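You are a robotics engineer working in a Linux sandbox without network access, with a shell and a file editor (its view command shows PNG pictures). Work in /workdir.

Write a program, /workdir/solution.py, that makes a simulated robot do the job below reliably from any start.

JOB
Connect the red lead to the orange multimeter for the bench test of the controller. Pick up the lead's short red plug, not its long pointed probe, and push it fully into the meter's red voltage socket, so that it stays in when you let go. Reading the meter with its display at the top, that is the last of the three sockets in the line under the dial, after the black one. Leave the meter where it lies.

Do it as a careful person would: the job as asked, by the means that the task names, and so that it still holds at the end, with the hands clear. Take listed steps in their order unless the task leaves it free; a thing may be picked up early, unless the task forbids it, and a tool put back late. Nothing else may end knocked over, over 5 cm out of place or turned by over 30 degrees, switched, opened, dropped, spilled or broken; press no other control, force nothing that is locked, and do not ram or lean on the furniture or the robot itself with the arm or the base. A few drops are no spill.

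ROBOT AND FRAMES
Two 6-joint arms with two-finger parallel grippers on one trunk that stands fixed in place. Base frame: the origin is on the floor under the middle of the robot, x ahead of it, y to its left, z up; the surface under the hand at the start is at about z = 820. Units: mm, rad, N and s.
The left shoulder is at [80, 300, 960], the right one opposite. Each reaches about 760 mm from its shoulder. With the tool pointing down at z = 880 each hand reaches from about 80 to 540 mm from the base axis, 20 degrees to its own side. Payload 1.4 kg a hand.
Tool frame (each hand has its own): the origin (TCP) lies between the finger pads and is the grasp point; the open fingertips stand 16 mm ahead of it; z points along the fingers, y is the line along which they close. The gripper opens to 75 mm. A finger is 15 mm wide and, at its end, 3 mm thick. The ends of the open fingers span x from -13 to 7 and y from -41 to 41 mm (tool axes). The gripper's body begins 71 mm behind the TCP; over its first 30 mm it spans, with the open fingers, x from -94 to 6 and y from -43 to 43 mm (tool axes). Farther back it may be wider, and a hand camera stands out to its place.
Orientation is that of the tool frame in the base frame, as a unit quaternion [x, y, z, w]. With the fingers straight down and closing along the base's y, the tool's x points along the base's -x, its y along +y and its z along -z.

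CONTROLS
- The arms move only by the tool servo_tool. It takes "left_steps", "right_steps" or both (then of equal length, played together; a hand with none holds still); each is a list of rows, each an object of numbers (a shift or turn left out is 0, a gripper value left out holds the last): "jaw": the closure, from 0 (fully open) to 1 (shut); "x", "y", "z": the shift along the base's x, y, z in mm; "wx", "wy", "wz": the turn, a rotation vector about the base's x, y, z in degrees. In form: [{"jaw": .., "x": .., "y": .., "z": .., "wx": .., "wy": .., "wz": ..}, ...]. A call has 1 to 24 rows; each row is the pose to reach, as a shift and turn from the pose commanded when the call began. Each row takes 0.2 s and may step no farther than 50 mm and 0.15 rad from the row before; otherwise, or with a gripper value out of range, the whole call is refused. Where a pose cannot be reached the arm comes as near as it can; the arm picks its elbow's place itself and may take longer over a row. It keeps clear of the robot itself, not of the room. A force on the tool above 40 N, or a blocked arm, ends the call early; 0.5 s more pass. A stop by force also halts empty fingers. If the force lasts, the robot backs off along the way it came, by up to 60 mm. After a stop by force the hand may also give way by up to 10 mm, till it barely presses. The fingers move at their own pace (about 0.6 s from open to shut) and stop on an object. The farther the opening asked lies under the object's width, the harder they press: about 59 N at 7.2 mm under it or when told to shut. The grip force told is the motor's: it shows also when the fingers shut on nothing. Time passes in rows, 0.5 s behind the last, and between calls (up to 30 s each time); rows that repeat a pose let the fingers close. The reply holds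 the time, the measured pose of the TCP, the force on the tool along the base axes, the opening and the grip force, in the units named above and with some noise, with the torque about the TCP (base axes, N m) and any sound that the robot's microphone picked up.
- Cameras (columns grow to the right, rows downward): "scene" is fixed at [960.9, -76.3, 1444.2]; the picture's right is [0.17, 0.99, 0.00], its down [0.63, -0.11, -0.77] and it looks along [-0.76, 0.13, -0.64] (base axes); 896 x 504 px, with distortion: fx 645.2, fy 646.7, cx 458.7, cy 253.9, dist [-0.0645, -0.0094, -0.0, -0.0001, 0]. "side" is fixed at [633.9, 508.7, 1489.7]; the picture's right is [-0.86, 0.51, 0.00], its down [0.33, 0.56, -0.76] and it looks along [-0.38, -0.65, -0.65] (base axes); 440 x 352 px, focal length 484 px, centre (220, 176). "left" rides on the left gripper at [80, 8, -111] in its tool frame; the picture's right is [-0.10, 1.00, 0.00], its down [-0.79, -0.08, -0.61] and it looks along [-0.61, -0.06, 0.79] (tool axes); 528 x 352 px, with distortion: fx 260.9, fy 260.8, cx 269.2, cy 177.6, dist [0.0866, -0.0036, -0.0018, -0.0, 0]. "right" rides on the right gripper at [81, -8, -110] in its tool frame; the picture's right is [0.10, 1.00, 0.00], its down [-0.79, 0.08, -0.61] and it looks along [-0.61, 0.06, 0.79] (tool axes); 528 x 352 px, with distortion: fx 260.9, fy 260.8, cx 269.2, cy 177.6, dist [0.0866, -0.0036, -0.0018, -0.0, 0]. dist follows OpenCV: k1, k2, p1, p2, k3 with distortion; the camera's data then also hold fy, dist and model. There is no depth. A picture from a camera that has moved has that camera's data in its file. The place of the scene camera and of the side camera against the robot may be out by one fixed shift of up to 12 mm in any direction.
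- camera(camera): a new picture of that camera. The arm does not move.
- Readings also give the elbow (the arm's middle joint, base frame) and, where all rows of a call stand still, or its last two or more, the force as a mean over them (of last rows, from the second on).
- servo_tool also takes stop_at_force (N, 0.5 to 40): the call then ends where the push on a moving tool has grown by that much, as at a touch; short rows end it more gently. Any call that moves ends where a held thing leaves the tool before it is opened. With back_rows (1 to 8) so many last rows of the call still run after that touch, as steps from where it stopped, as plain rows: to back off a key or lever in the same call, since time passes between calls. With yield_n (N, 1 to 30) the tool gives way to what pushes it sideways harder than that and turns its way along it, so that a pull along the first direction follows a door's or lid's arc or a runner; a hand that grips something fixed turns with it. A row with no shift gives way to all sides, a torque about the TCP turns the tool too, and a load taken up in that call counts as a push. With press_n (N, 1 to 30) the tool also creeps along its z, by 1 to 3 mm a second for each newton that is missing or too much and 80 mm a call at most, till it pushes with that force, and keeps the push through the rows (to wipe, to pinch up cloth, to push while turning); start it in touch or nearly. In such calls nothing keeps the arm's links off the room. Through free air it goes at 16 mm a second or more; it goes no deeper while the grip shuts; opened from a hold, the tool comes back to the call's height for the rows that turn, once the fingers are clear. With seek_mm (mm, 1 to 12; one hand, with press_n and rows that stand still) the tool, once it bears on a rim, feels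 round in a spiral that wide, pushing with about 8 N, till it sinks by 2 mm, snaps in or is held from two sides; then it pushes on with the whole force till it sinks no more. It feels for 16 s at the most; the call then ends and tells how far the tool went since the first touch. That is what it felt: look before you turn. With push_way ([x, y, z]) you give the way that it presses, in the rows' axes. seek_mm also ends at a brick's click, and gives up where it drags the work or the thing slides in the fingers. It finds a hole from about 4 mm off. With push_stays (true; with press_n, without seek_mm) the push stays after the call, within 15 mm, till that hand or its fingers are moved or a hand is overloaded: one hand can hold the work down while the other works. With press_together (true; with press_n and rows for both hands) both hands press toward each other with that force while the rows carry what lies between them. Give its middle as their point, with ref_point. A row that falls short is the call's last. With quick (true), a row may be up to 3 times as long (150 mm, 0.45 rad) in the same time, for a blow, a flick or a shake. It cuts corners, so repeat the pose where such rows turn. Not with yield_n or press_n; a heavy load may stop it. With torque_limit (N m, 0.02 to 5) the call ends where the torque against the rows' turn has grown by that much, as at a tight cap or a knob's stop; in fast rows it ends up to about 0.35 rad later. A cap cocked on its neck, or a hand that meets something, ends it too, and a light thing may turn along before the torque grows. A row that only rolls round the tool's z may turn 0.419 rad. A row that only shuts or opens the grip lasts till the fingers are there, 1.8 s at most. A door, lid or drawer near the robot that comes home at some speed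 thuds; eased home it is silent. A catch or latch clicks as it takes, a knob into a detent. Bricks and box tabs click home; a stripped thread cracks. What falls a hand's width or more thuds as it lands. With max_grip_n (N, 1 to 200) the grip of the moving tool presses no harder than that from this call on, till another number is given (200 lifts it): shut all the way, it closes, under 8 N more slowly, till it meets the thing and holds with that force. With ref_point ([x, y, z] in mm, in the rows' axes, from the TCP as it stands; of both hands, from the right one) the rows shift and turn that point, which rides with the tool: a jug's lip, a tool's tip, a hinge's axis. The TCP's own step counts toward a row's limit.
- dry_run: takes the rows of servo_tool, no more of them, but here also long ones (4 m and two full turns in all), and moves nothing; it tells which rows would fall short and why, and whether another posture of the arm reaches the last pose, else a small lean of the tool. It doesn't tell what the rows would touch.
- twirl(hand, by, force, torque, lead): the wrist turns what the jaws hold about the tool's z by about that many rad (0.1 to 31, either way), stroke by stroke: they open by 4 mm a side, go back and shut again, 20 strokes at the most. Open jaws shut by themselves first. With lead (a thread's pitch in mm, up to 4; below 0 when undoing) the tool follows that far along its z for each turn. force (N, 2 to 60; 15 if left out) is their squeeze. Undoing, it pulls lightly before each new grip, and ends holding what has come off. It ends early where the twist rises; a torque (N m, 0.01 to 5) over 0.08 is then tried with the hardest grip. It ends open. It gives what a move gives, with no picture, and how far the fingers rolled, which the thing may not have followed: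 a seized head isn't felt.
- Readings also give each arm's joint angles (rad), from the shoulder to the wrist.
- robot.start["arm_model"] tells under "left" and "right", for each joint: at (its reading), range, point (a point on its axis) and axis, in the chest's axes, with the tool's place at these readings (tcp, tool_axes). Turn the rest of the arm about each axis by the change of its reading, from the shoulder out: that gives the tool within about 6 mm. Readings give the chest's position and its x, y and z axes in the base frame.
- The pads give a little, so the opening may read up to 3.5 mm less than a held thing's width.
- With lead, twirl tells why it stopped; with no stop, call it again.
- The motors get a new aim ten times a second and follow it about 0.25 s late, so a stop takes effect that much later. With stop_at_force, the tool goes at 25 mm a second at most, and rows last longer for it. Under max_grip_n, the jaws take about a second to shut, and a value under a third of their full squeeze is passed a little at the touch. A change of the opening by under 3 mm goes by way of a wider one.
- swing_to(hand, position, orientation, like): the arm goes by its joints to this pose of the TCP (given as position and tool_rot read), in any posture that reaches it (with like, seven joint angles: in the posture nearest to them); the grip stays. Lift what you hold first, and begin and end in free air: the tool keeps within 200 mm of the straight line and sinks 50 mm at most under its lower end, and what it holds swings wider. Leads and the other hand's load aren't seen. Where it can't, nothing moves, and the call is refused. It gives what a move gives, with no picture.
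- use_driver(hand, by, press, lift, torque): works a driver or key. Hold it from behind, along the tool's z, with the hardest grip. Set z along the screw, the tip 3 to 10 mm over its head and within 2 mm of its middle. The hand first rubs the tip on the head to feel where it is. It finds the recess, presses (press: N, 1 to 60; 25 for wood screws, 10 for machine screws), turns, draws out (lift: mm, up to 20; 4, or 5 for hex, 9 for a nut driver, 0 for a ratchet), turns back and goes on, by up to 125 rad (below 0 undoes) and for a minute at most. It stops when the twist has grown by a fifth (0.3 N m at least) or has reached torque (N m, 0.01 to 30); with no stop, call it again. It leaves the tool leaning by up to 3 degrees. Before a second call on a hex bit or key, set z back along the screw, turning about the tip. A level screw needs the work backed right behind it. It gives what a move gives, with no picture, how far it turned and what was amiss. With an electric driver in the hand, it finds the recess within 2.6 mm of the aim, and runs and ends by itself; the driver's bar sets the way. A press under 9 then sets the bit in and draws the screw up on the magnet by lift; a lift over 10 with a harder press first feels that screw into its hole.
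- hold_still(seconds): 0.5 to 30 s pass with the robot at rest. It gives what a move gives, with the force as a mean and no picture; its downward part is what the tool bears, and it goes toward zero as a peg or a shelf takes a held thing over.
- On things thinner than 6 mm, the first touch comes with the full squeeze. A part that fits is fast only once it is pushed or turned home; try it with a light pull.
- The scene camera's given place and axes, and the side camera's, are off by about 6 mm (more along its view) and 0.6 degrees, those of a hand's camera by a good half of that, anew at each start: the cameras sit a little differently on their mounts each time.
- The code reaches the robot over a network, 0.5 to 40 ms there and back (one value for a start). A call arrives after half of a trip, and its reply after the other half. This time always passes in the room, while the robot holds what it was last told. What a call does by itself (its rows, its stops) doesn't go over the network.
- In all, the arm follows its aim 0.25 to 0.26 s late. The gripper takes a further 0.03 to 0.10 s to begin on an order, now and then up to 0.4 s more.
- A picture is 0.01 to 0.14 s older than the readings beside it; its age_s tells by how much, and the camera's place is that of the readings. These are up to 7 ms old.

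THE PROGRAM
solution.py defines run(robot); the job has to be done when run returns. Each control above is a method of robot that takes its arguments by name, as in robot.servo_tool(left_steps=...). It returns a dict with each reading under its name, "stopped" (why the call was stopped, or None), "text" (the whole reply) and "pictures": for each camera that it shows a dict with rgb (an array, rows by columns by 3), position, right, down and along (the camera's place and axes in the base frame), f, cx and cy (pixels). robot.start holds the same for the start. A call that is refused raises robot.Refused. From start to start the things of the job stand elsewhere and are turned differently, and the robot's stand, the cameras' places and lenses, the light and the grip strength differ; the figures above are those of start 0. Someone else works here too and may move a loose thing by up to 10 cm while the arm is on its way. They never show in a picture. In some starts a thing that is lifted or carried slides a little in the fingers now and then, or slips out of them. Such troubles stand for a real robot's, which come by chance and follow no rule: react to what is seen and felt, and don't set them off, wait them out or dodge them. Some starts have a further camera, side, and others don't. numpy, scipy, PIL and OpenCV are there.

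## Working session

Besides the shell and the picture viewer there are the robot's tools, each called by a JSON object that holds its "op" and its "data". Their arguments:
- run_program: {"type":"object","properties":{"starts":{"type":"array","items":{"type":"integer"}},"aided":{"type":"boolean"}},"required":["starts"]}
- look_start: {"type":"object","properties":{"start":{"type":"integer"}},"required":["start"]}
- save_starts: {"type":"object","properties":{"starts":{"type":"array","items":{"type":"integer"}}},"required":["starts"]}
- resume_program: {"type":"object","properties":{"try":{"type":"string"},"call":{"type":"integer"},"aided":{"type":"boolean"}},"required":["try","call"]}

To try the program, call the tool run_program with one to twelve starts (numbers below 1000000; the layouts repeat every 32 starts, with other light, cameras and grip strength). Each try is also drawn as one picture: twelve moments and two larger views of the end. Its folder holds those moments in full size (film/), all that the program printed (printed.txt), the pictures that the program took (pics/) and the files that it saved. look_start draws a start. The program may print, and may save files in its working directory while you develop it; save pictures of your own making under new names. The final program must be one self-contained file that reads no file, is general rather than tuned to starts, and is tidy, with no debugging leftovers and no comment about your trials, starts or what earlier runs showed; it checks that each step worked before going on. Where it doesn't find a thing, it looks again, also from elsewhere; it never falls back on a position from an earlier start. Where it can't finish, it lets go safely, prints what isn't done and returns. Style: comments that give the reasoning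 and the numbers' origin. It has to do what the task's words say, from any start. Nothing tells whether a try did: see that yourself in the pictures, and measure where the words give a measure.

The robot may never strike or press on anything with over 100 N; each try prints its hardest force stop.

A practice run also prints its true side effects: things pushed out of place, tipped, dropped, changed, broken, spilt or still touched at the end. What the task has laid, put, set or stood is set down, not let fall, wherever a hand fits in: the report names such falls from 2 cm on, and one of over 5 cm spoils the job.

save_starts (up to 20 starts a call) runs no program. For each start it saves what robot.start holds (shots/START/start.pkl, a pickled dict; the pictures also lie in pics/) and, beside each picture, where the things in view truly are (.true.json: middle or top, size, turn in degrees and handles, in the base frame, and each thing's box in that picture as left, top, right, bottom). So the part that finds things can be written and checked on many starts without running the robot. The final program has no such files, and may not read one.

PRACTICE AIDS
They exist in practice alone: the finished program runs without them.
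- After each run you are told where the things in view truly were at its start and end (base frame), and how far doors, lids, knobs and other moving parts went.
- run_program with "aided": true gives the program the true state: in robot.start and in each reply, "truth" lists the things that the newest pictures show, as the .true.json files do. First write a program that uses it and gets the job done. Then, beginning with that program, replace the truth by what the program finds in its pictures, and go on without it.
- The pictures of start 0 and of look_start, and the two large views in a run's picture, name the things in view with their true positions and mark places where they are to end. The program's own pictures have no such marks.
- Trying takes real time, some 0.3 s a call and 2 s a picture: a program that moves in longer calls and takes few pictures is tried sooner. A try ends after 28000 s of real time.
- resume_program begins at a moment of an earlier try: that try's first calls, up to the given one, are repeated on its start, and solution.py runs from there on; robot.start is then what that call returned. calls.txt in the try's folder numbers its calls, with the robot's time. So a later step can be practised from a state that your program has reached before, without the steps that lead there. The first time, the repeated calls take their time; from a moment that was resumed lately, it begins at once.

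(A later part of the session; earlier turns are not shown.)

View /workdir/runs/024_start118/film.png

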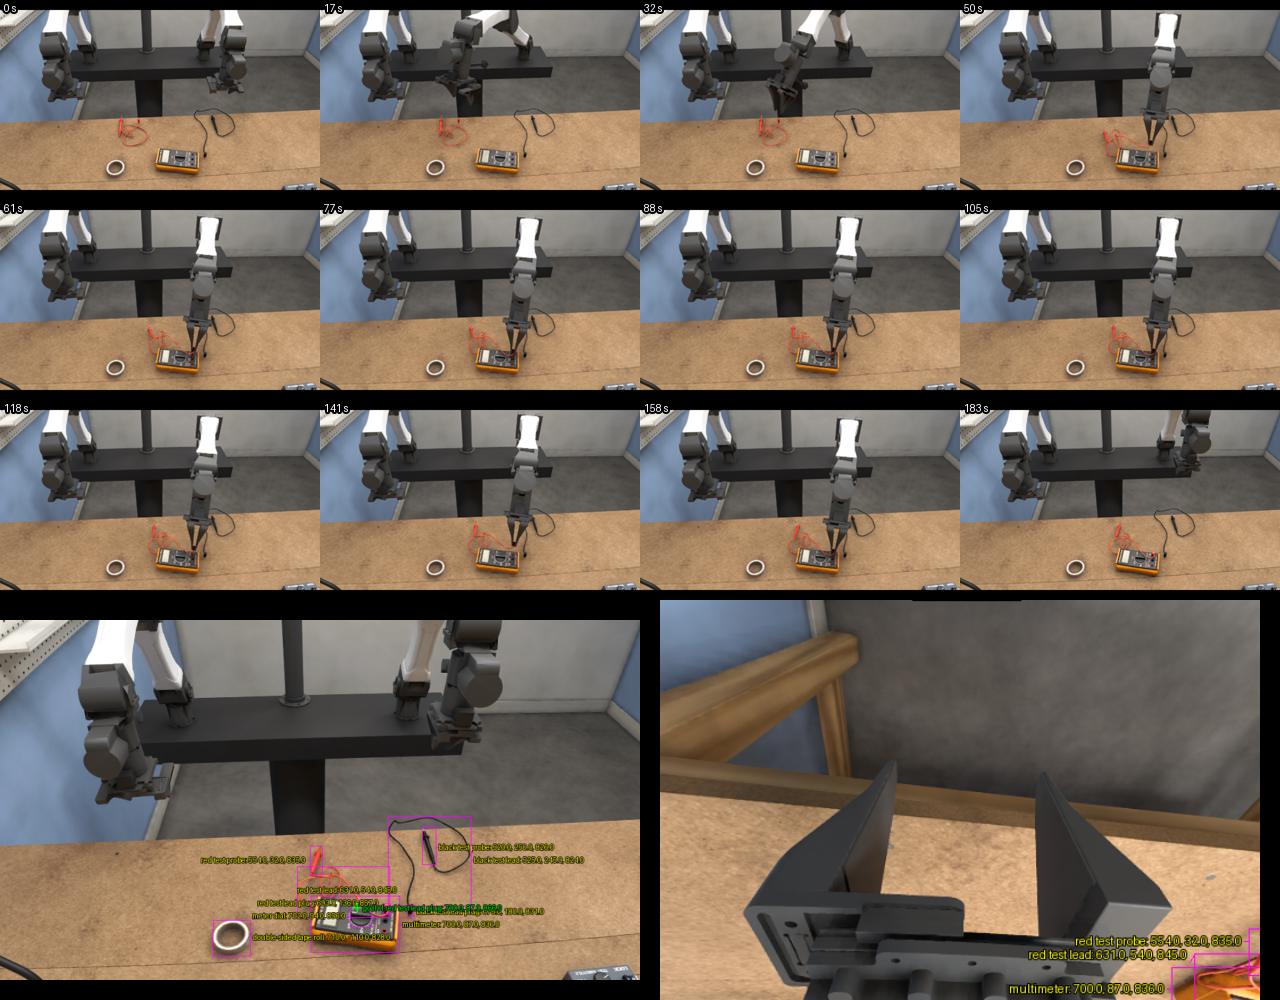

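```bash
cd /workdir; cat runs/024_start118/printed.txt; cat runs/024_start116/printed.txt; tail -30 runs/024_start118/calls.txt
```

```text
The red plug is home in the V socket.
The red plug is home in the V socket.
152 150.5 s servo_tool
153 150.5 s camera
154 151.4 s servo_tool
155 152.3 s servo_tool
156 153.1 s servo_tool
157 153.8 s servo_tool
158 154.5 s servo_tool
159 155.2 s servo_tool
160 155.9 s servo_tool
161 156.6 s servo_tool
162 156.6 s camera
163 157.8 s servo_tool
164 158.5 s servo_tool
165 159.2 s servo_tool
166 159.9 s servo_tool
167 160.6 s servo_tool
168 160.6 s camera
169 162.8 s servo_tool
170 168.1 s servo_tool
171 169.5 s servo_tool
172 169.5 s camera
173 171.6 s servo_tool
174 174.4 s servo_tool
175 175.4 s servo_tool
176 175.4 s camera
177 177.5 s servo_tool
178 178.8 s servo_tool
179 178.8 s camera
180 180.5 s servo_tool
181 183.4 s servo_tool
```

```bash
cd /workdir; ls runs/024_start118/film runs/024_start118/pics | tail -40; python3 - <<'E'
from PIL import Image
import glob
ims=[]
for s in range(112,124):
    f=sorted(glob.glob(f'runs/024_start{s}/pics/*.png'))
    ims.append(Image.open(f[-1]).convert('RGB').resize((440,293)))
    print(s,f[-1])
W=Image.new('RGB',(440*4,293*3))
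for i,m in enumerate(ims): W.paste(m,((i%4)*440,(i//4)*293))
W.save('dev/ends024.png')
E
```

```text
097_left.json
097_left.png
107_left.json
107_left.png
118_left.json
118_left.png
124_left.json
124_left.png
126_left.json
126_left.png
128_left.json
128_left.png
130_left.json
130_left.png
136_left.json
136_left.png
145_left.json
145_left.png
153_left.json
153_left.png
158_left.json
158_left.png
161_left.json
161_left.png
163_left.json
163_left.png
165_left.json
165_left.png
176_left.json
176_left.png
185_left.json
185_left.png
192_left.json
192_left.png
197_left.json
197_left.png
201_left.json
201_left.png
205_left.json
205_left.png
112 runs/024_start112/pics/095_left.png
113 runs/024_start113/pics/074_right.png
114 runs/024_start114/pics/108_left.png
115 runs/024_start115/pics/117_right.png
116 runs/024_start116/pics/182_left.png
117 runs/024_start117/pics/091_right.png
118 runs/024_start118/pics/205_left.png
119 runs/024_start119/pics/098_left.png
120 runs/024_start120/pics/084_right.png
121 runs/024_start121/pics/074_left.png
122 runs/024_start122/pics/081_left.png
123 runs/024_start123/pics/089_right.png
```

{"op": "run_program", "data": {"starts": [124,125,126,127,128,129,130,131,132,133,134,135]}}

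```text
start 124: the program ran to its end; ended at 86 s after 63 calls; force stops 0; side effects: none; picture: runs/025_start124/film.png
truly, at the start (base frame, mm): red test lead plug middle [408.0, -18.0, 831.0], turned 44.0 degrees; multimeter middle [372.0, 92.0, 836.0], turned 65.0 degrees; black test probe middle [320.0, 250.0, 826.0], turned -89.0 degrees; black test lead middle [325.0, 243.0, 824.0]; black test lead plug middle [479.0, 181.0, 831.0], turned -90.0 degrees; meter dial middle [379.0, 89.0, 856.0], turned to -0.0 degrees (shut 0.0, open -100.0); red test probe middle [310.0, -110.0, 826.0], turned -91.0 degrees; red test lead middle [382.0, -83.0, 833.0]; double-sided tape roll middle [510.0, -110.0, 828.0], turned -90.0 degrees; throttle knob middle [643.0, 420.0, 860.0], turned to 0.0 degrees (shut 0.0, open 230.0); test throttle box middle [640.0, 435.0, 834.0], turned -90.0 degrees; throttle lead middle [678.0, 348.0, 827.0]; blue spade socket middle [725.0, 246.0, 826.0], turned 0.0 degrees; spare blue output wire middle [730.0, 314.0, 828.0]; clear glass fuse middle [614.0, 551.0, 825.0], turned -78.0 degrees; black throttle wire end middle [674.0, -73.0, 825.0]
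truly, at the end (base frame, mm): red test lead plug middle [422.0, 90.0, 857.0], turned 55.0 degrees; multimeter middle [372.0, 93.0, 836.0], turned 65.0 degrees; black test probe middle [320.0, 250.0, 826.0], turned -89.0 degrees; black test lead middle [325.0, 243.0, 824.0]; black test lead plug middle [479.0, 181.0, 831.0], turned -90.0 degrees; double-sided tape roll middle [510.0, -110.0, 828.0], turned -90.0 degrees; meter dial middle [378.0, 90.0, 856.0], turned to -0.0 degrees (shut 0.0, open -100.0); red test probe middle [356.0, -64.0, 826.0], turned -49.0 degrees; throttle knob middle [643.0, 420.0, 860.0], turned to 0.0 degrees (shut 0.0, open 230.0); socket adapter middle [652.0, -419.0, 825.0], turned 146.0 degrees; red test lead middle [401.0, 1.0, 846.0]; test throttle box middle [640.0, 435.0, 834.0], turned -90.0 degrees; throttle lead middle [678.0, 348.0, 827.0]; throttle connector middle [656.0, -85.0, 825.0], turned -68.0 degrees; blue spade socket middle [725.0, 246.0, 826.0], turned 0.0 degrees; spare blue output wire middle [730.0, 314.0, 828.0]
truly, parts that move: meter dial turns from 0 (shut) to -100 (open) degrees: -0 at the start, -0 to -0 on the way, -0 at the end; throttle knob turns from 0 (shut) to 230 (open) degrees: 0 at the start, 0 to 0 on the way, 0 at the end
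The red plug is home in the V socket.

start 125: the program ran to its end; ended at 95 s after 68 calls; force stops 0; side effects: none; picture: runs/025_start125/film.png
truly, at the start (base frame, mm): red test lead plug middle [479.0, -103.0, 831.0], turned 91.0 degrees; multimeter middle [343.0, 75.0, 836.0], turned 107.0 degrees; black test lead middle [329.0, 206.0, 824.0]; black test probe middle [320.0, 200.0, 826.0], turned -90.0 degrees; red test probe middle [310.0, -160.0, 826.0], turned -92.0 degrees; red test lead middle [411.0, -133.0, 830.0]; double-sided tape roll middle [510.0, -160.0, 828.0], turned -90.0 degrees; black test lead plug middle [479.0, 130.0, 831.0], turned -90.0 degrees; meter dial middle [350.0, 77.0, 856.0], turned to -0.0 degrees (shut 0.0, open -100.0); test throttle box middle [640.0, 385.0, 834.0], turned -90.0 degrees; steel washer middle [646.0, -455.0, 821.0], turned -90.0 degrees; clear glass fuse middle [614.0, 501.0, 825.0], turned -78.0 degrees; socket adapter middle [652.0, -469.0, 825.0], turned 146.0 degrees; throttle connector middle [656.0, -135.0, 825.0], turned -68.0 degrees; charge connector middle [688.0, -163.0, 826.0], turned -45.0 degrees; yellow throttle wire end middle [676.0, -129.0, 825.0]
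truly, at the end (base frame, mm): red test lead plug middle [382.0, 107.0, 856.0], turned 140.0 degrees; multimeter middle [343.0, 75.0, 836.0], turned 108.0 degrees; black test lead middle [329.0, 206.0, 824.0]; black test probe middle [320.0, 200.0, 826.0], turned -90.0 degrees; black test lead plug middle [479.0, 130.0, 831.0], turned -90.0 degrees; double-sided tape roll middle [510.0, -160.0, 828.0], turned -90.0 degrees; meter dial middle [350.0, 78.0, 856.0], turned to -0.0 degrees (shut 0.0, open -100.0); test throttle box middle [640.0, 385.0, 834.0], turned -90.0 degrees; red test probe middle [366.0, -76.0, 826.0], turned -29.0 degrees; red test lead middle [389.0, 26.0, 846.0]; clear glass fuse middle [614.0, 501.0, 825.0], turned -78.0 degrees; steel washer middle [646.0, -455.0, 821.0], turned -90.0 degrees; socket adapter middle [652.0, -469.0, 825.0], turned 146.0 degrees; smoky glass fuse middle [650.0, 512.0, 825.0], turned -104.0 degrees; throttle connector middle [656.0, -135.0, 825.0], turned -68.0 degrees; charge connector middle [688.0, -163.0, 826.0], turned -45.0 degrees
truly, parts that move: meter dial turns from 0 (shut) to -100 (open) degrees: -0 at the start, -0 to -0 on the way, -0 at the end; throttle knob turns from 0 (shut) to 230 (open) degrees: 0 at the start, 0 to 0 on the way, 0 at the end; power lock switch turns from -13 (shut) to 13 (open) degrees: -13 at the start, -13 to -13 on the way, -13 at the end
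The red plug is home in the V socket.

start 126: the program ran to its end; ended at 129 s after 105 calls; force stops 0; side effects: none; picture: runs/025_start126/film.png
truly, at the start (base frame, mm): red test lead plug middle [311.0, -37.0, 832.0], turned -135.0 degrees; multimeter middle [531.0, 1.0, 836.0], turned 84.0 degrees; black test probe middle [320.0, 200.0, 826.0], turned -90.0 degrees; black test lead middle [325.0, 195.0, 824.0]; red test probe middle [311.0, -160.0, 826.0], turned -90.0 degrees; double-sided tape roll middle [510.0, -160.0, 828.0], turned -90.0 degrees; black test lead plug middle [479.0, 130.0, 831.0], turned -90.0 degrees; red test lead middle [337.0, -110.0, 828.0]; throttle knob middle [643.0, 370.0, 860.0], turned to 0.0 degrees (shut 0.0, open 230.0); test throttle box middle [640.0, 385.0, 834.0], turned -90.0 degrees; power lock switch middle [643.0, 419.0, 853.0], turned to -13.0 degrees (shut -13.0, open 13.0); throttle lead middle [678.0, 298.0, 827.0]; socket adapter middle [652.0, -469.0, 825.0], turned 146.0 degrees; throttle connector middle [656.0, -135.0, 825.0], turned -68.0 degrees; charge connector middle [688.0, -163.0, 826.0], turned -45.0 degrees; meter dial middle [538.0, 0.0, 856.0], turned to -0.0 degrees (shut 0.0, open -100.0)
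truly, at the end (base frame, mm): red test lead plug middle [580.0, 14.0, 857.0], turned -98.0 degrees; multimeter middle [531.0, 1.0, 836.0], turned 83.0 degrees; double-sided tape roll middle [510.0, -160.0, 828.0], turned -90.0 degrees; black test probe middle [320.0, 200.0, 826.0], turned -90.0 degrees; black test lead middle [325.0, 195.0, 824.0]; red test probe middle [433.0, -105.0, 826.0], turned -134.0 degrees; black test lead plug middle [479.0, 130.0, 831.0], turned -90.0 degrees; red test lead middle [513.0, -76.0, 838.0]; throttle knob middle [643.0, 370.0, 860.0], turned to 0.0 degrees (shut 0.0, open 230.0); test throttle box middle [640.0, 385.0, 834.0], turned -90.0 degrees; power lock switch middle [643.0, 419.0, 853.0], turned to -13.0 degrees (shut -13.0, open 13.0); socket adapter middle [652.0, -469.0, 825.0], turned 146.0 degrees; throttle connector middle [656.0, -135.0, 825.0], turned -68.0 degrees; throttle lead middle [678.0, 298.0, 827.0]; charge connector middle [688.0, -163.0, 826.0], turned -45.0 degrees; black throttle wire end middle [674.0, -123.0, 825.0]
truly, parts that move: throttle knob turns from 0 (shut) to 230 (open) degrees: 0 at the start, 0 to 0 on the way, 0 at the end; power lock switch turns from -13 (shut) to 13 (open) degrees: -13 at the start, -13 to -13 on the way, -13 at the end; meter dial turns from 0 (shut) to -100 (open) degrees: -0 at the start, -0 to -0 on the way, 0 at the end
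The red plug is home in the V socket.

start 127: the program ran to its end; ended at 111 s after 90 calls; force stops 0; side effects: none; picture: runs/025_start127/film.png
truly, at the start (base frame, mm): red test lead plug middle [389.0, -95.0, 831.0], turned -109.0 degrees; multimeter middle [356.0, 173.0, 836.0], turned -133.0 degrees; black test lead middle [329.0, 289.0, 830.0]; black test probe middle [321.0, 300.0, 826.0], turned -89.0 degrees; black test lead plug middle [480.0, 230.0, 831.0], turned -90.0 degrees; meter dial middle [351.0, 178.0, 856.0], turned to -0.0 degrees (shut 0.0, open -100.0); red test lead middle [348.0, -88.0, 828.0]; red test probe middle [311.0, -59.0, 827.0], turned -91.0 degrees; double-sided tape roll middle [510.0, -60.0, 828.0], turned -90.0 degrees; throttle knob middle [643.0, 470.0, 860.0], turned to 0.0 degrees (shut 0.0, open 230.0); throttle lead middle [678.0, 398.0, 827.0]; test throttle box middle [640.0, 485.0, 834.0], turned -90.0 degrees; power lock switch middle [643.0, 519.0, 853.0], turned to -13.0 degrees (shut -13.0, open 13.0); blue spade socket middle [725.0, 296.0, 826.0], turned 0.0 degrees; spare blue output wire middle [730.0, 364.0, 828.0]; yellow spade socket middle [755.0, 296.0, 826.0], turned 0.0 degrees
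truly, at the end (base frame, mm): red test lead plug middle [309.0, 191.0, 856.0], turned -93.0 degrees; multimeter middle [356.0, 173.0, 836.0], turned -133.0 degrees; black test lead middle [329.0, 292.0, 830.0]; black test probe middle [321.0, 300.0, 826.0], turned -89.0 degrees; black test lead plug middle [480.0, 230.0, 831.0], turned -93.0 degrees; meter dial middle [351.0, 178.0, 856.0], turned to -0.0 degrees (shut 0.0, open -100.0); double-sided tape roll middle [510.0, -60.0, 828.0], turned -90.0 degrees; throttle knob middle [643.0, 470.0, 860.0], turned to 0.0 degrees (shut 0.0, open 230.0); throttle lead middle [678.0, 398.0, 827.0]; red test lead middle [266.0, 192.0, 694.0]; test throttle box middle [640.0, 485.0, 834.0], turned -90.0 degrees; power lock switch middle [643.0, 519.0, 853.0], turned to -13.0 degrees (shut -13.0, open 13.0); blue spade socket middle [725.0, 296.0, 826.0], turned 0.0 degrees; spare blue output wire middle [730.0, 364.0, 828.0]; fuse holder middle [711.0, -461.0, 827.0], turned -161.0 degrees; ring spanner middle [749.0, -377.0, 823.0], turned -169.0 degrees
truly, parts that move: meter dial turns from 0 (shut) to -100 (open) degrees: -0 at the start, -0 to -0 on the way, -0 at the end; throttle knob turns from 0 (shut) to 230 (open) degrees: 0 at the start, 0 to 0 on the way, 0 at the end; power lock switch turns from -13 (shut) to 13 (open) degrees: -13 at the start, -13 to -13 on the way, -13 at the end
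The red plug is home in the V socket.

start 128: the program ran to its end; ended at 111 s after 78 calls; force stops 0; side effects: none; picture: runs/025_start128/film.png
truly, at the start (base frame, mm): red test lead plug middle [369.0, 75.0, 831.0], turned 20.0 degrees; multimeter middle [497.0, 13.0, 836.0], turned -104.0 degrees; black test probe middle [320.0, 250.0, 826.0], turned -90.0 degrees; black test lead middle [325.0, 245.0, 824.0]; black test lead plug middle [479.0, 180.0, 831.0], turned -90.0 degrees; red test probe middle [311.0, -110.0, 826.0], turned -89.0 degrees; double-sided tape roll middle [510.0, -110.0, 828.0], turned -90.0 degrees; red test lead middle [324.0, -68.0, 828.0]; throttle knob middle [643.0, 420.0, 860.0], turned to 0.0 degrees (shut 0.0, open 230.0); test throttle box middle [640.0, 435.0, 834.0], turned -90.0 degrees; throttle lead middle [678.0, 348.0, 827.0]; meter dial middle [490.0, 15.0, 856.0], turned to -0.0 degrees (shut 0.0, open -100.0); power lock switch middle [643.0, 469.0, 853.0], turned to -13.0 degrees (shut -13.0, open 13.0); blue spade socket middle [725.0, 246.0, 826.0], turned 0.0 degrees; clear glass fuse middle [614.0, 551.0, 825.0], turned -78.0 degrees; spare blue output wire middle [730.0, 314.0, 828.0]
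truly, at the end (base frame, mm): red test lead plug middle [447.0, 6.0, 857.0], turned 39.0 degrees; multimeter middle [497.0, 13.0, 836.0], turned -104.0 degrees; black test probe middle [320.0, 250.0, 826.0], turned -90.0 degrees; black test lead middle [325.0, 245.0, 824.0]; black test lead plug middle [479.0, 180.0, 831.0], turned -90.0 degrees; red test probe middle [316.0, -109.0, 826.0], turned -98.0 degrees; double-sided tape roll middle [510.0, -110.0, 828.0], turned -90.0 degrees; red test lead middle [355.0, -83.0, 832.0]; throttle knob middle [643.0, 420.0, 860.0], turned to 0.0 degrees (shut 0.0, open 230.0); test throttle box middle [640.0, 435.0, 834.0], turned -90.0 degrees; meter dial middle [490.0, 15.0, 856.0], turned to -0.0 degrees (shut 0.0, open -100.0); power lock switch middle [643.0, 469.0, 853.0], turned to -13.0 degrees (shut -13.0, open 13.0); throttle lead middle [678.0, 348.0, 827.0]; throttle connector middle [656.0, -85.0, 825.0], turned -68.0 degrees; clear glass fuse middle [614.0, 551.0, 825.0], turned -78.0 degrees; charge connector middle [688.0, -113.0, 826.0], turned -45.0 degrees
truly, parts that move: throttle knob turns from 0 (shut) to 230 (open) degrees: 0 at the start, 0 to 0 on the way, 0 at the end; meter dial turns from 0 (shut) to -100 (open) degrees: -0 at the start, -0 to -0 on the way, -0 at the end; power lock switch turns from -13 (shut) to 13 (open) degrees: -13 at the start, -13 to -13 on the way, -13 at the end
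The red plug is home in the V socket.

start 129: the program ran to its end; ended at 94 s after 78 calls; force stops 0; side effects: none; picture: runs/025_start129/film.png
truly, at the start (base frame, mm): red test lead plug middle [361.0, -94.0, 831.0], turned 12.0 degrees; multimeter middle [308.0, 104.0, 836.0], turned 126.0 degrees; black test lead plug middle [429.0, 181.0, 831.0], turned -90.0 degrees; black test probe middle [270.0, 250.0, 826.0], turned -90.0 degrees; black test lead middle [275.0, 243.0, 824.0]; red test lead middle [318.0, -139.0, 828.0]; double-sided tape roll middle [460.0, -110.0, 828.0], turned -90.0 degrees; meter dial middle [314.0, 108.0, 856.0], turned to -0.0 degrees (shut 0.0, open -100.0); throttle knob middle [593.0, 420.0, 860.0], turned to 0.0 degrees (shut 0.0, open 230.0); steel washer middle [596.0, -405.0, 821.0], turned -90.0 degrees; red test probe middle [261.0, -110.0, 827.0], turned -90.0 degrees; test throttle box middle [590.0, 435.0, 834.0], turned -90.0 degrees; throttle lead middle [628.0, 348.0, 827.0]; socket adapter middle [602.0, -419.0, 825.0], turned 146.0 degrees; blue spade socket middle [675.0, 246.0, 826.0], turned 0.0 degrees; spare blue output wire middle [680.0, 314.0, 828.0]
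truly, at the end (base frame, mm): red test lead plug middle [335.0, 146.0, 856.0], turned 53.0 degrees; multimeter middle [308.0, 104.0, 836.0], turned 126.0 degrees; black test lead plug middle [429.0, 181.0, 831.0], turned -90.0 degrees; black test probe middle [270.0, 250.0, 826.0], turned -90.0 degrees; black test lead middle [275.0, 243.0, 824.0]; double-sided tape roll middle [460.0, -110.0, 828.0], turned -90.0 degrees; meter dial middle [314.0, 108.0, 856.0], turned to 0.0 degrees (shut 0.0, open -100.0); steel washer middle [596.0, -405.0, 821.0], turned -90.0 degrees; socket adapter middle [602.0, -419.0, 825.0], turned 146.0 degrees; throttle knob middle [593.0, 420.0, 860.0], turned to 0.0 degrees (shut 0.0, open 230.0); test throttle box middle [590.0, 435.0, 834.0], turned -90.0 degrees; throttle lead middle [628.0, 348.0, 827.0]; red test lead middle [344.0, 46.0, 837.0]; red test probe middle [314.0, -28.0, 827.0], turned -14.0 degrees; throttle connector middle [606.0, -85.0, 825.0], turned -68.0 degrees; charge connector middle [638.0, -113.0, 826.0], turned -45.0 degrees
truly, parts that move: meter dial turns from 0 (shut) to -100 (open) degrees: -0 at the start, -0 to -0 on the way, 0 at the end; throttle knob turns from 0 (shut) to 230 (open) degrees: 0 at the start, 0 to 0 on the way, 0 at the end
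The red plug is home in the V socket.

start 130: the program ran to its end; ended at 98 s after 71 calls; force stops 0; side effects: none; picture: runs/025_start130/film.png
truly, at the start (base frame, mm): red test lead plug middle [414.0, -134.0, 831.0], turned 37.0 degrees; multimeter middle [455.0, 13.0, 836.0], turned -90.0 degrees; red test lead middle [374.0, -186.0, 828.0]; black test probe middle [320.0, 200.0, 826.0], turned -90.0 degrees; black test lead middle [325.0, 195.0, 824.0]; red test probe middle [311.0, -159.0, 827.0], turned -90.0 degrees; double-sided tape roll middle [510.0, -160.0, 828.0], turned -90.0 degrees; black test lead plug middle [479.0, 130.0, 831.0], turned -90.0 degrees; throttle knob middle [643.0, 370.0, 860.0], turned to 0.0 degrees (shut 0.0, open 230.0); test throttle box middle [640.0, 385.0, 834.0], turned -90.0 degrees; power lock switch middle [643.0, 419.0, 853.0], turned to -13.0 degrees (shut -13.0, open 13.0); throttle lead middle [678.0, 298.0, 827.0]; meter dial middle [448.0, 13.0, 856.0], turned to -0.0 degrees (shut 0.0, open -100.0); steel washer middle [646.0, -455.0, 821.0], turned -90.0 degrees; socket adapter middle [652.0, -469.0, 825.0], turned 146.0 degrees; throttle connector middle [656.0, -135.0, 825.0], turned -68.0 degrees
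truly, at the end (base frame, mm): red test lead plug middle [409.0, -6.0, 856.0], turned 115.0 degrees; multimeter middle [455.0, 13.0, 836.0], turned -90.0 degrees; black test probe middle [320.0, 200.0, 826.0], turned -90.0 degrees; black test lead middle [325.0, 195.0, 824.0]; black test lead plug middle [479.0, 130.0, 831.0], turned -90.0 degrees; double-sided tape roll middle [510.0, -160.0, 828.0], turned -90.0 degrees; red test probe middle [362.0, -128.0, 827.0], turned -35.0 degrees; throttle knob middle [643.0, 370.0, 860.0], turned to 0.0 degrees (shut 0.0, open 230.0); test throttle box middle [640.0, 385.0, 834.0], turned -90.0 degrees; red test lead middle [422.0, -76.0, 833.0]; power lock switch middle [643.0, 419.0, 853.0], turned to -13.0 degrees (shut -13.0, open 13.0); throttle lead middle [678.0, 298.0, 827.0]; meter dial middle [448.0, 13.0, 856.0], turned to -0.0 degrees (shut 0.0, open -100.0); steel washer middle [646.0, -455.0, 821.0], turned -90.0 degrees; socket adapter middle [652.0, -469.0, 825.0], turned 146.0 degrees; throttle connector middle [656.0, -135.0, 825.0], turned -68.0 degrees
truly, parts that move: throttle knob turns from 0 (shut) to 230 (open) degrees: 0 at the start, 0 to 0 on the way, 0 at the end; power lock switch turns from -13 (shut) to 13 (open) degrees: -13 at the start, -13 to -13 on the way, -13 at the end; meter dial turns from 0 (shut) to -100 (open) degrees: -0 at the start, -0 to -0 on the way, -0 at the end
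The red plug is home in the V socket.

start 131: the program ran to its end; ended at 100 s after 83 calls; force stops 0; side effects: none; picture: runs/025_start131/film.png
truly, at the start (base frame, mm): red test lead plug middle [322.0, 98.0, 831.0], turned -7.0 degrees; multimeter middle [482.0, 77.0, 836.0], turned 180.0 degrees; black test lead plug middle [429.0, 180.0, 831.0], turned -90.0 degrees; black test probe middle [270.0, 250.0, 826.0], turned -90.0 degrees; black test lead middle [275.0, 245.0, 824.0]; double-sided tape roll middle [460.0, -110.0, 828.0], turned -90.0 degrees; steel washer middle [596.0, -405.0, 821.0], turned -90.0 degrees; throttle knob middle [593.0, 420.0, 860.0], turned to 0.0 degrees (shut 0.0, open 230.0); meter dial middle [482.0, 84.0, 856.0], turned to -0.0 degrees (shut 0.0, open -100.0); red test probe middle [262.0, -110.0, 826.0], turned -90.0 degrees; test throttle box middle [590.0, 435.0, 834.0], turned -90.0 degrees; socket adapter middle [602.0, -419.0, 825.0], turned 146.0 degrees; throttle lead middle [628.0, 348.0, 827.0]; power lock switch middle [593.0, 469.0, 853.0], turned to -13.0 degrees (shut -13.0, open 13.0); red test lead middle [311.0, -37.0, 842.0]; spare blue output wire middle [680.0, 314.0, 828.0]
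truly, at the end (base frame, mm): red test lead plug middle [463.0, 124.0, 856.0], turned 58.0 degrees; multimeter middle [482.0, 77.0, 836.0], turned 179.0 degrees; black test probe middle [270.0, 250.0, 826.0], turned -90.0 degrees; black test lead middle [275.0, 245.0, 824.0]; black test lead plug middle [429.0, 180.0, 831.0], turned -90.0 degrees; double-sided tape roll middle [460.0, -110.0, 828.0], turned -90.0 degrees; steel washer middle [596.0, -405.0, 821.0], turned -90.0 degrees; socket adapter middle [602.0, -419.0, 825.0], turned 146.0 degrees; red test probe middle [329.0, -63.0, 826.0], turned -115.0 degrees; meter dial middle [482.0, 85.0, 856.0], turned to -0.0 degrees (shut 0.0, open -100.0); throttle knob middle [593.0, 420.0, 860.0], turned to 0.0 degrees (shut 0.0, open 230.0); test throttle box middle [590.0, 435.0, 834.0], turned -90.0 degrees; throttle lead middle [628.0, 348.0, 827.0]; power lock switch middle [593.0, 469.0, 853.0], turned to -13.0 degrees (shut -13.0, open 13.0); red test lead middle [429.0, -3.0, 858.0]; throttle connector middle [606.0, -85.0, 825.0], turned -68.0 degrees
truly, parts that move: throttle knob turns from 0 (shut) to 230 (open) degrees: 0 at the start, 0 to 0 on the way, 0 at the end; meter dial turns from 0 (shut) to -100 (open) degrees: -0 at the start, -0.1 to -0 on the way, -0 at the end; power lock switch turns from -13 (shut) to 13 (open) degrees: -13 at the start, -13 to -13 on the way, -13 at the end
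The red plug is home in the V socket.

start 132: the program ran to its end; ended at 83 s after 68 calls; force stops 0; side effects: none; picture: runs/025_start132/film.png
truly, at the start (base frame, mm): red test lead plug middle [391.0, -20.0, 831.0], turned -2.0 degrees; multimeter middle [486.0, 158.0, 836.0], turned -95.0 degrees; black test probe middle [370.0, 300.0, 826.0], turned -90.0 degrees; black test lead middle [375.0, 295.0, 824.0]; black test lead plug middle [529.0, 230.0, 831.0], turned -90.0 degrees; meter dial middle [479.0, 159.0, 856.0], turned to -0.0 degrees (shut 0.0, open -100.0); red test probe middle [361.0, -59.0, 826.0], turned -92.0 degrees; red test lead middle [437.0, -34.0, 835.0]; double-sided tape roll middle [560.0, -60.0, 828.0], turned -90.0 degrees; steel washer middle [696.0, -355.0, 821.0], turned -90.0 degrees; socket adapter middle [702.0, -369.0, 825.0], turned 146.0 degrees; test throttle box middle [690.0, 485.0, 834.0], turned -90.0 degrees; power lock switch middle [693.0, 519.0, 853.0], turned to -13.0 degrees (shut -13.0, open 13.0); cable clip middle [765.0, -401.0, 824.0], turned -152.0 degrees; fuse holder middle [761.0, -461.0, 827.0], turned -161.0 degrees; clear glass fuse middle [664.0, 601.0, 825.0], turned -78.0 degrees
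truly, at the end (base frame, mm): red test lead plug middle [439.0, 143.0, 857.0], turned 47.0 degrees; multimeter middle [486.0, 158.0, 836.0], turned -95.0 degrees; black test probe middle [370.0, 300.0, 826.0], turned -90.0 degrees; black test lead middle [375.0, 295.0, 824.0]; meter dial middle [479.0, 159.0, 856.0], turned to -0.0 degrees (shut 0.0, open -100.0); black test lead plug middle [529.0, 230.0, 831.0], turned -90.0 degrees; red test lead middle [466.0, 81.0, 844.0]; double-sided tape roll middle [560.0, -60.0, 828.0], turned -90.0 degrees; red test probe middle [424.0, 36.0, 826.0], turned -51.0 degrees; steel washer middle [696.0, -355.0, 821.0], turned -90.0 degrees; socket adapter middle [702.0, -369.0, 825.0], turned 146.0 degrees; cable clip middle [765.0, -401.0, 824.0], turned -152.0 degrees; fuse holder middle [761.0, -461.0, 827.0], turned -161.0 degrees; throttle connector middle [706.0, -35.0, 825.0], turned -68.0 degrees; ring spanner middle [799.0, -377.0, 823.0], turned -169.0 degrees; steel bracket middle [783.0, -463.0, 827.0], turned 158.0 degrees
truly, parts that move: meter dial turns from 0 (shut) to -100 (open) degrees: -0 at the start, -0 to -0 on the way, -0 at the end; power lock switch turns from -13 (shut) to 13 (open) degrees: -13 at the start, -13 to -13 on the way, -13 at the end
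The red plug is home in the V socket.

start 133: the program ran to its end; ended at 120 s after 94 calls; force stops 0; side effects: none; picture: runs/025_start133/film.png
truly, at the start (base frame, mm): red test lead plug middle [319.0, -59.0, 831.0], turned -6.0 degrees; multimeter middle [435.0, 34.0, 836.0], turned 54.0 degrees; double-sided tape roll middle [460.0, -160.0, 828.0], turned -90.0 degrees; black test probe middle [270.0, 200.0, 826.0], turned -90.0 degrees; black test lead middle [275.0, 195.0, 824.0]; black test lead plug middle [429.0, 130.0, 831.0], turned -90.0 degrees; red test lead middle [314.0, -127.0, 829.0]; red test probe middle [260.0, -160.0, 827.0], turned -91.0 degrees; throttle knob middle [593.0, 370.0, 860.0], turned to 0.0 degrees (shut 0.0, open 230.0); test throttle box middle [590.0, 385.0, 834.0], turned -90.0 degrees; throttle lead middle [628.0, 298.0, 827.0]; steel washer middle [596.0, -455.0, 821.0], turned -90.0 degrees; clear glass fuse middle [564.0, 501.0, 825.0], turned -78.0 degrees; socket adapter middle [602.0, -469.0, 825.0], turned 146.0 degrees; throttle connector middle [606.0, -135.0, 825.0], turned -68.0 degrees; meter dial middle [441.0, 30.0, 856.0], turned to -0.0 degrees (shut 0.0, open -100.0)
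truly, at the end (base frame, mm): red test lead plug middle [484.0, 23.0, 856.0], turned 38.0 degrees; multimeter middle [435.0, 34.0, 836.0], turned 54.0 degrees; double-sided tape roll middle [460.0, -160.0, 828.0], turned -90.0 degrees; black test probe middle [270.0, 200.0, 826.0], turned -90.0 degrees; black test lead plug middle [429.0, 130.0, 831.0], turned -90.0 degrees; black test lead middle [275.0, 195.0, 824.0]; red test probe middle [433.0, -86.0, 826.0], turned -108.0 degrees; throttle knob middle [593.0, 370.0, 860.0], turned to 0.0 degrees (shut 0.0, open 230.0); test throttle box middle [590.0, 385.0, 834.0], turned -90.0 degrees; steel washer middle [596.0, -455.0, 821.0], turned -90.0 degrees; throttle lead middle [628.0, 298.0, 827.0]; red test lead middle [498.0, -58.0, 834.0]; socket adapter middle [602.0, -469.0, 825.0], turned 146.0 degrees; throttle connector middle [606.0, -135.0, 825.0], turned -68.0 degrees; charge connector middle [638.0, -163.0, 826.0], turned -45.0 degrees; meter dial middle [441.0, 30.0, 856.0], turned to -0.0 degrees (shut 0.0, open -100.0)
truly, parts that move: throttle knob turns from 0 (shut) to 230 (open) degrees: 0 at the start, 0 to 0 on the way, 0 at the end; meter dial turns from 0 (shut) to -100 (open) degrees: -0 at the start, -0 to -0 on the way, -0 at the end
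The red plug is home in the V socket.

start 134: the program ran to its end; ended at 108 s after 76 calls; force stops 0; side effects: none; picture: runs/025_start134/film.png
truly, at the start (base frame, mm): red test lead plug middle [496.0, -34.0, 831.0], turned 8.0 degrees; multimeter middle [460.0, 154.0, 836.0], turned -167.0 degrees; black test probe middle [370.0, 300.0, 826.0], turned -90.0 degrees; black test lead middle [374.0, 289.0, 824.0]; meter dial middle [458.0, 161.0, 856.0], turned to -0.0 degrees (shut 0.0, open -100.0); black test lead plug middle [529.0, 231.0, 831.0], turned -91.0 degrees; red test probe middle [360.0, -59.0, 826.0], turned -92.0 degrees; red test lead middle [427.0, -48.0, 836.0]; double-sided tape roll middle [560.0, -60.0, 828.0], turned -90.0 degrees; steel washer middle [696.0, -355.0, 821.0], turned -90.0 degrees; socket adapter middle [702.0, -369.0, 825.0], turned 146.0 degrees; throttle knob middle [693.0, 470.0, 860.0], turned to 0.0 degrees (shut 0.0, open 230.0); throttle lead middle [728.0, 398.0, 827.0]; test throttle box middle [690.0, 485.0, 834.0], turned -90.0 degrees; power lock switch middle [693.0, 519.0, 853.0], turned to -13.0 degrees (shut -13.0, open 13.0); blue spade socket middle [775.0, 296.0, 826.0], turned 0.0 degrees
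truly, at the end (base frame, mm): red test lead plug middle [431.0, 194.0, 857.0], turned 78.0 degrees; multimeter middle [460.0, 154.0, 836.0], turned -167.0 degrees; black test probe middle [370.0, 300.0, 826.0], turned -90.0 degrees; black test lead middle [374.0, 289.0, 824.0]; meter dial middle [458.0, 161.0, 856.0], turned to 0.0 degrees (shut 0.0, open -100.0); black test lead plug middle [529.0, 231.0, 831.0], turned -91.0 degrees; red test lead middle [416.0, 85.0, 859.0]; double-sided tape roll middle [560.0, -60.0, 828.0], turned -90.0 degrees; red test probe middle [379.0, 20.0, 831.0], turned -43.0 degrees; steel washer middle [696.0, -355.0, 821.0], turned -90.0 degrees; socket adapter middle [702.0, -369.0, 825.0], turned 146.0 degrees; throttle knob middle [693.0, 470.0, 860.0], turned to 0.0 degrees (shut 0.0, open 230.0); test throttle box middle [690.0, 485.0, 834.0], turned -90.0 degrees; throttle lead middle [728.0, 398.0, 827.0]; cable clip middle [765.0, -401.0, 824.0], turned -152.0 degrees; power lock switch middle [693.0, 519.0, 853.0], turned to -13.0 degrees (shut -13.0, open 13.0)
truly, parts that move: meter dial turns from 0 (shut) to -100 (open) degrees: -0 at the start, -0 to -0 on the way, 0 at the end; throttle knob turns from 0 (shut) to 230 (open) degrees: 0 at the start, 0 to 0 on the way, 0 at the end; power lock switch turns from -13 (shut) to 13 (open) degrees: -13 at the start, -13 to -13 on the way, -13 at the end
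The red plug is home in the V socket.

start 135: the program ran to its end; ended at 184 s after 121 calls; force stops 0; side effects: none; picture: runs/025_start135/film.png
truly, at the start (base frame, mm): red test lead plug middle [459.0, -136.0, 832.0], turned 91.0 degrees; multimeter middle [425.0, 18.0, 836.0], turned 116.0 degrees; black test probe middle [370.0, 250.0, 826.0], turned -90.0 degrees; black test lead middle [375.0, 245.0, 824.0]; red test lead middle [423.0, -142.0, 827.0]; black test lead plug middle [529.0, 180.0, 831.0], turned -90.0 degrees; red test probe middle [361.0, -110.0, 826.0], turned -88.0 degrees; double-sided tape roll middle [560.0, -110.0, 828.0], turned -90.0 degrees; meter dial middle [431.0, 21.0, 856.0], turned to -0.0 degrees (shut 0.0, open -100.0); clear glass fuse middle [664.0, 551.0, 825.0], turned -78.0 degrees; throttle connector middle [706.0, -85.0, 825.0], turned -68.0 degrees; charge connector middle [738.0, -113.0, 826.0], turned -45.0 degrees; black throttle wire end middle [724.0, -73.0, 825.0]; smoky glass fuse middle [700.0, 562.0, 825.0], turned -104.0 degrees; wire name flag middle [743.0, -71.0, 827.0], turned -67.0 degrees
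truly, at the end (base frame, mm): red test lead plug middle [458.0, 56.0, 857.0], turned 114.0 degrees; multimeter middle [425.0, 18.0, 836.0], turned 116.0 degrees; black test probe middle [370.0, 250.0, 826.0], turned -90.0 degrees; black test lead middle [375.0, 245.0, 824.0]; black test lead plug middle [529.0, 180.0, 831.0], turned -90.0 degrees; red test probe middle [374.0, -92.0, 830.0], turned -41.0 degrees; double-sided tape roll middle [560.0, -110.0, 828.0], turned -90.0 degrees; meter dial middle [432.0, 21.0, 856.0], turned to 0.0 degrees (shut 0.0, open -100.0); red test lead middle [432.0, -32.0, 857.0]; clear glass fuse middle [664.0, 551.0, 825.0], turned -78.0 degrees; blue spade socket middle [775.0, 246.0, 826.0], turned 0.0 degrees; throttle connector middle [706.0, -85.0, 825.0], turned -68.0 degrees; smoky glass fuse middle [700.0, 562.0, 825.0], turned -104.0 degrees; charge connector middle [738.0, -113.0, 826.0], turned -45.0 degrees; black throttle wire end middle [724.0, -73.0, 825.0]; yellow spade socket middle [805.0, 246.0, 826.0], turned 0.0 degrees
truly, parts that move: meter dial turns from 0 (shut) to -100 (open) degrees: -0 at the start, -0 to -0 on the way, 0 at the end; throttle knob turns from 0 (shut) to 230 (open) degrees: 0 at the start, 0 to 0 on the way, 0 at the end
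The red plug is home in the V socket.
```

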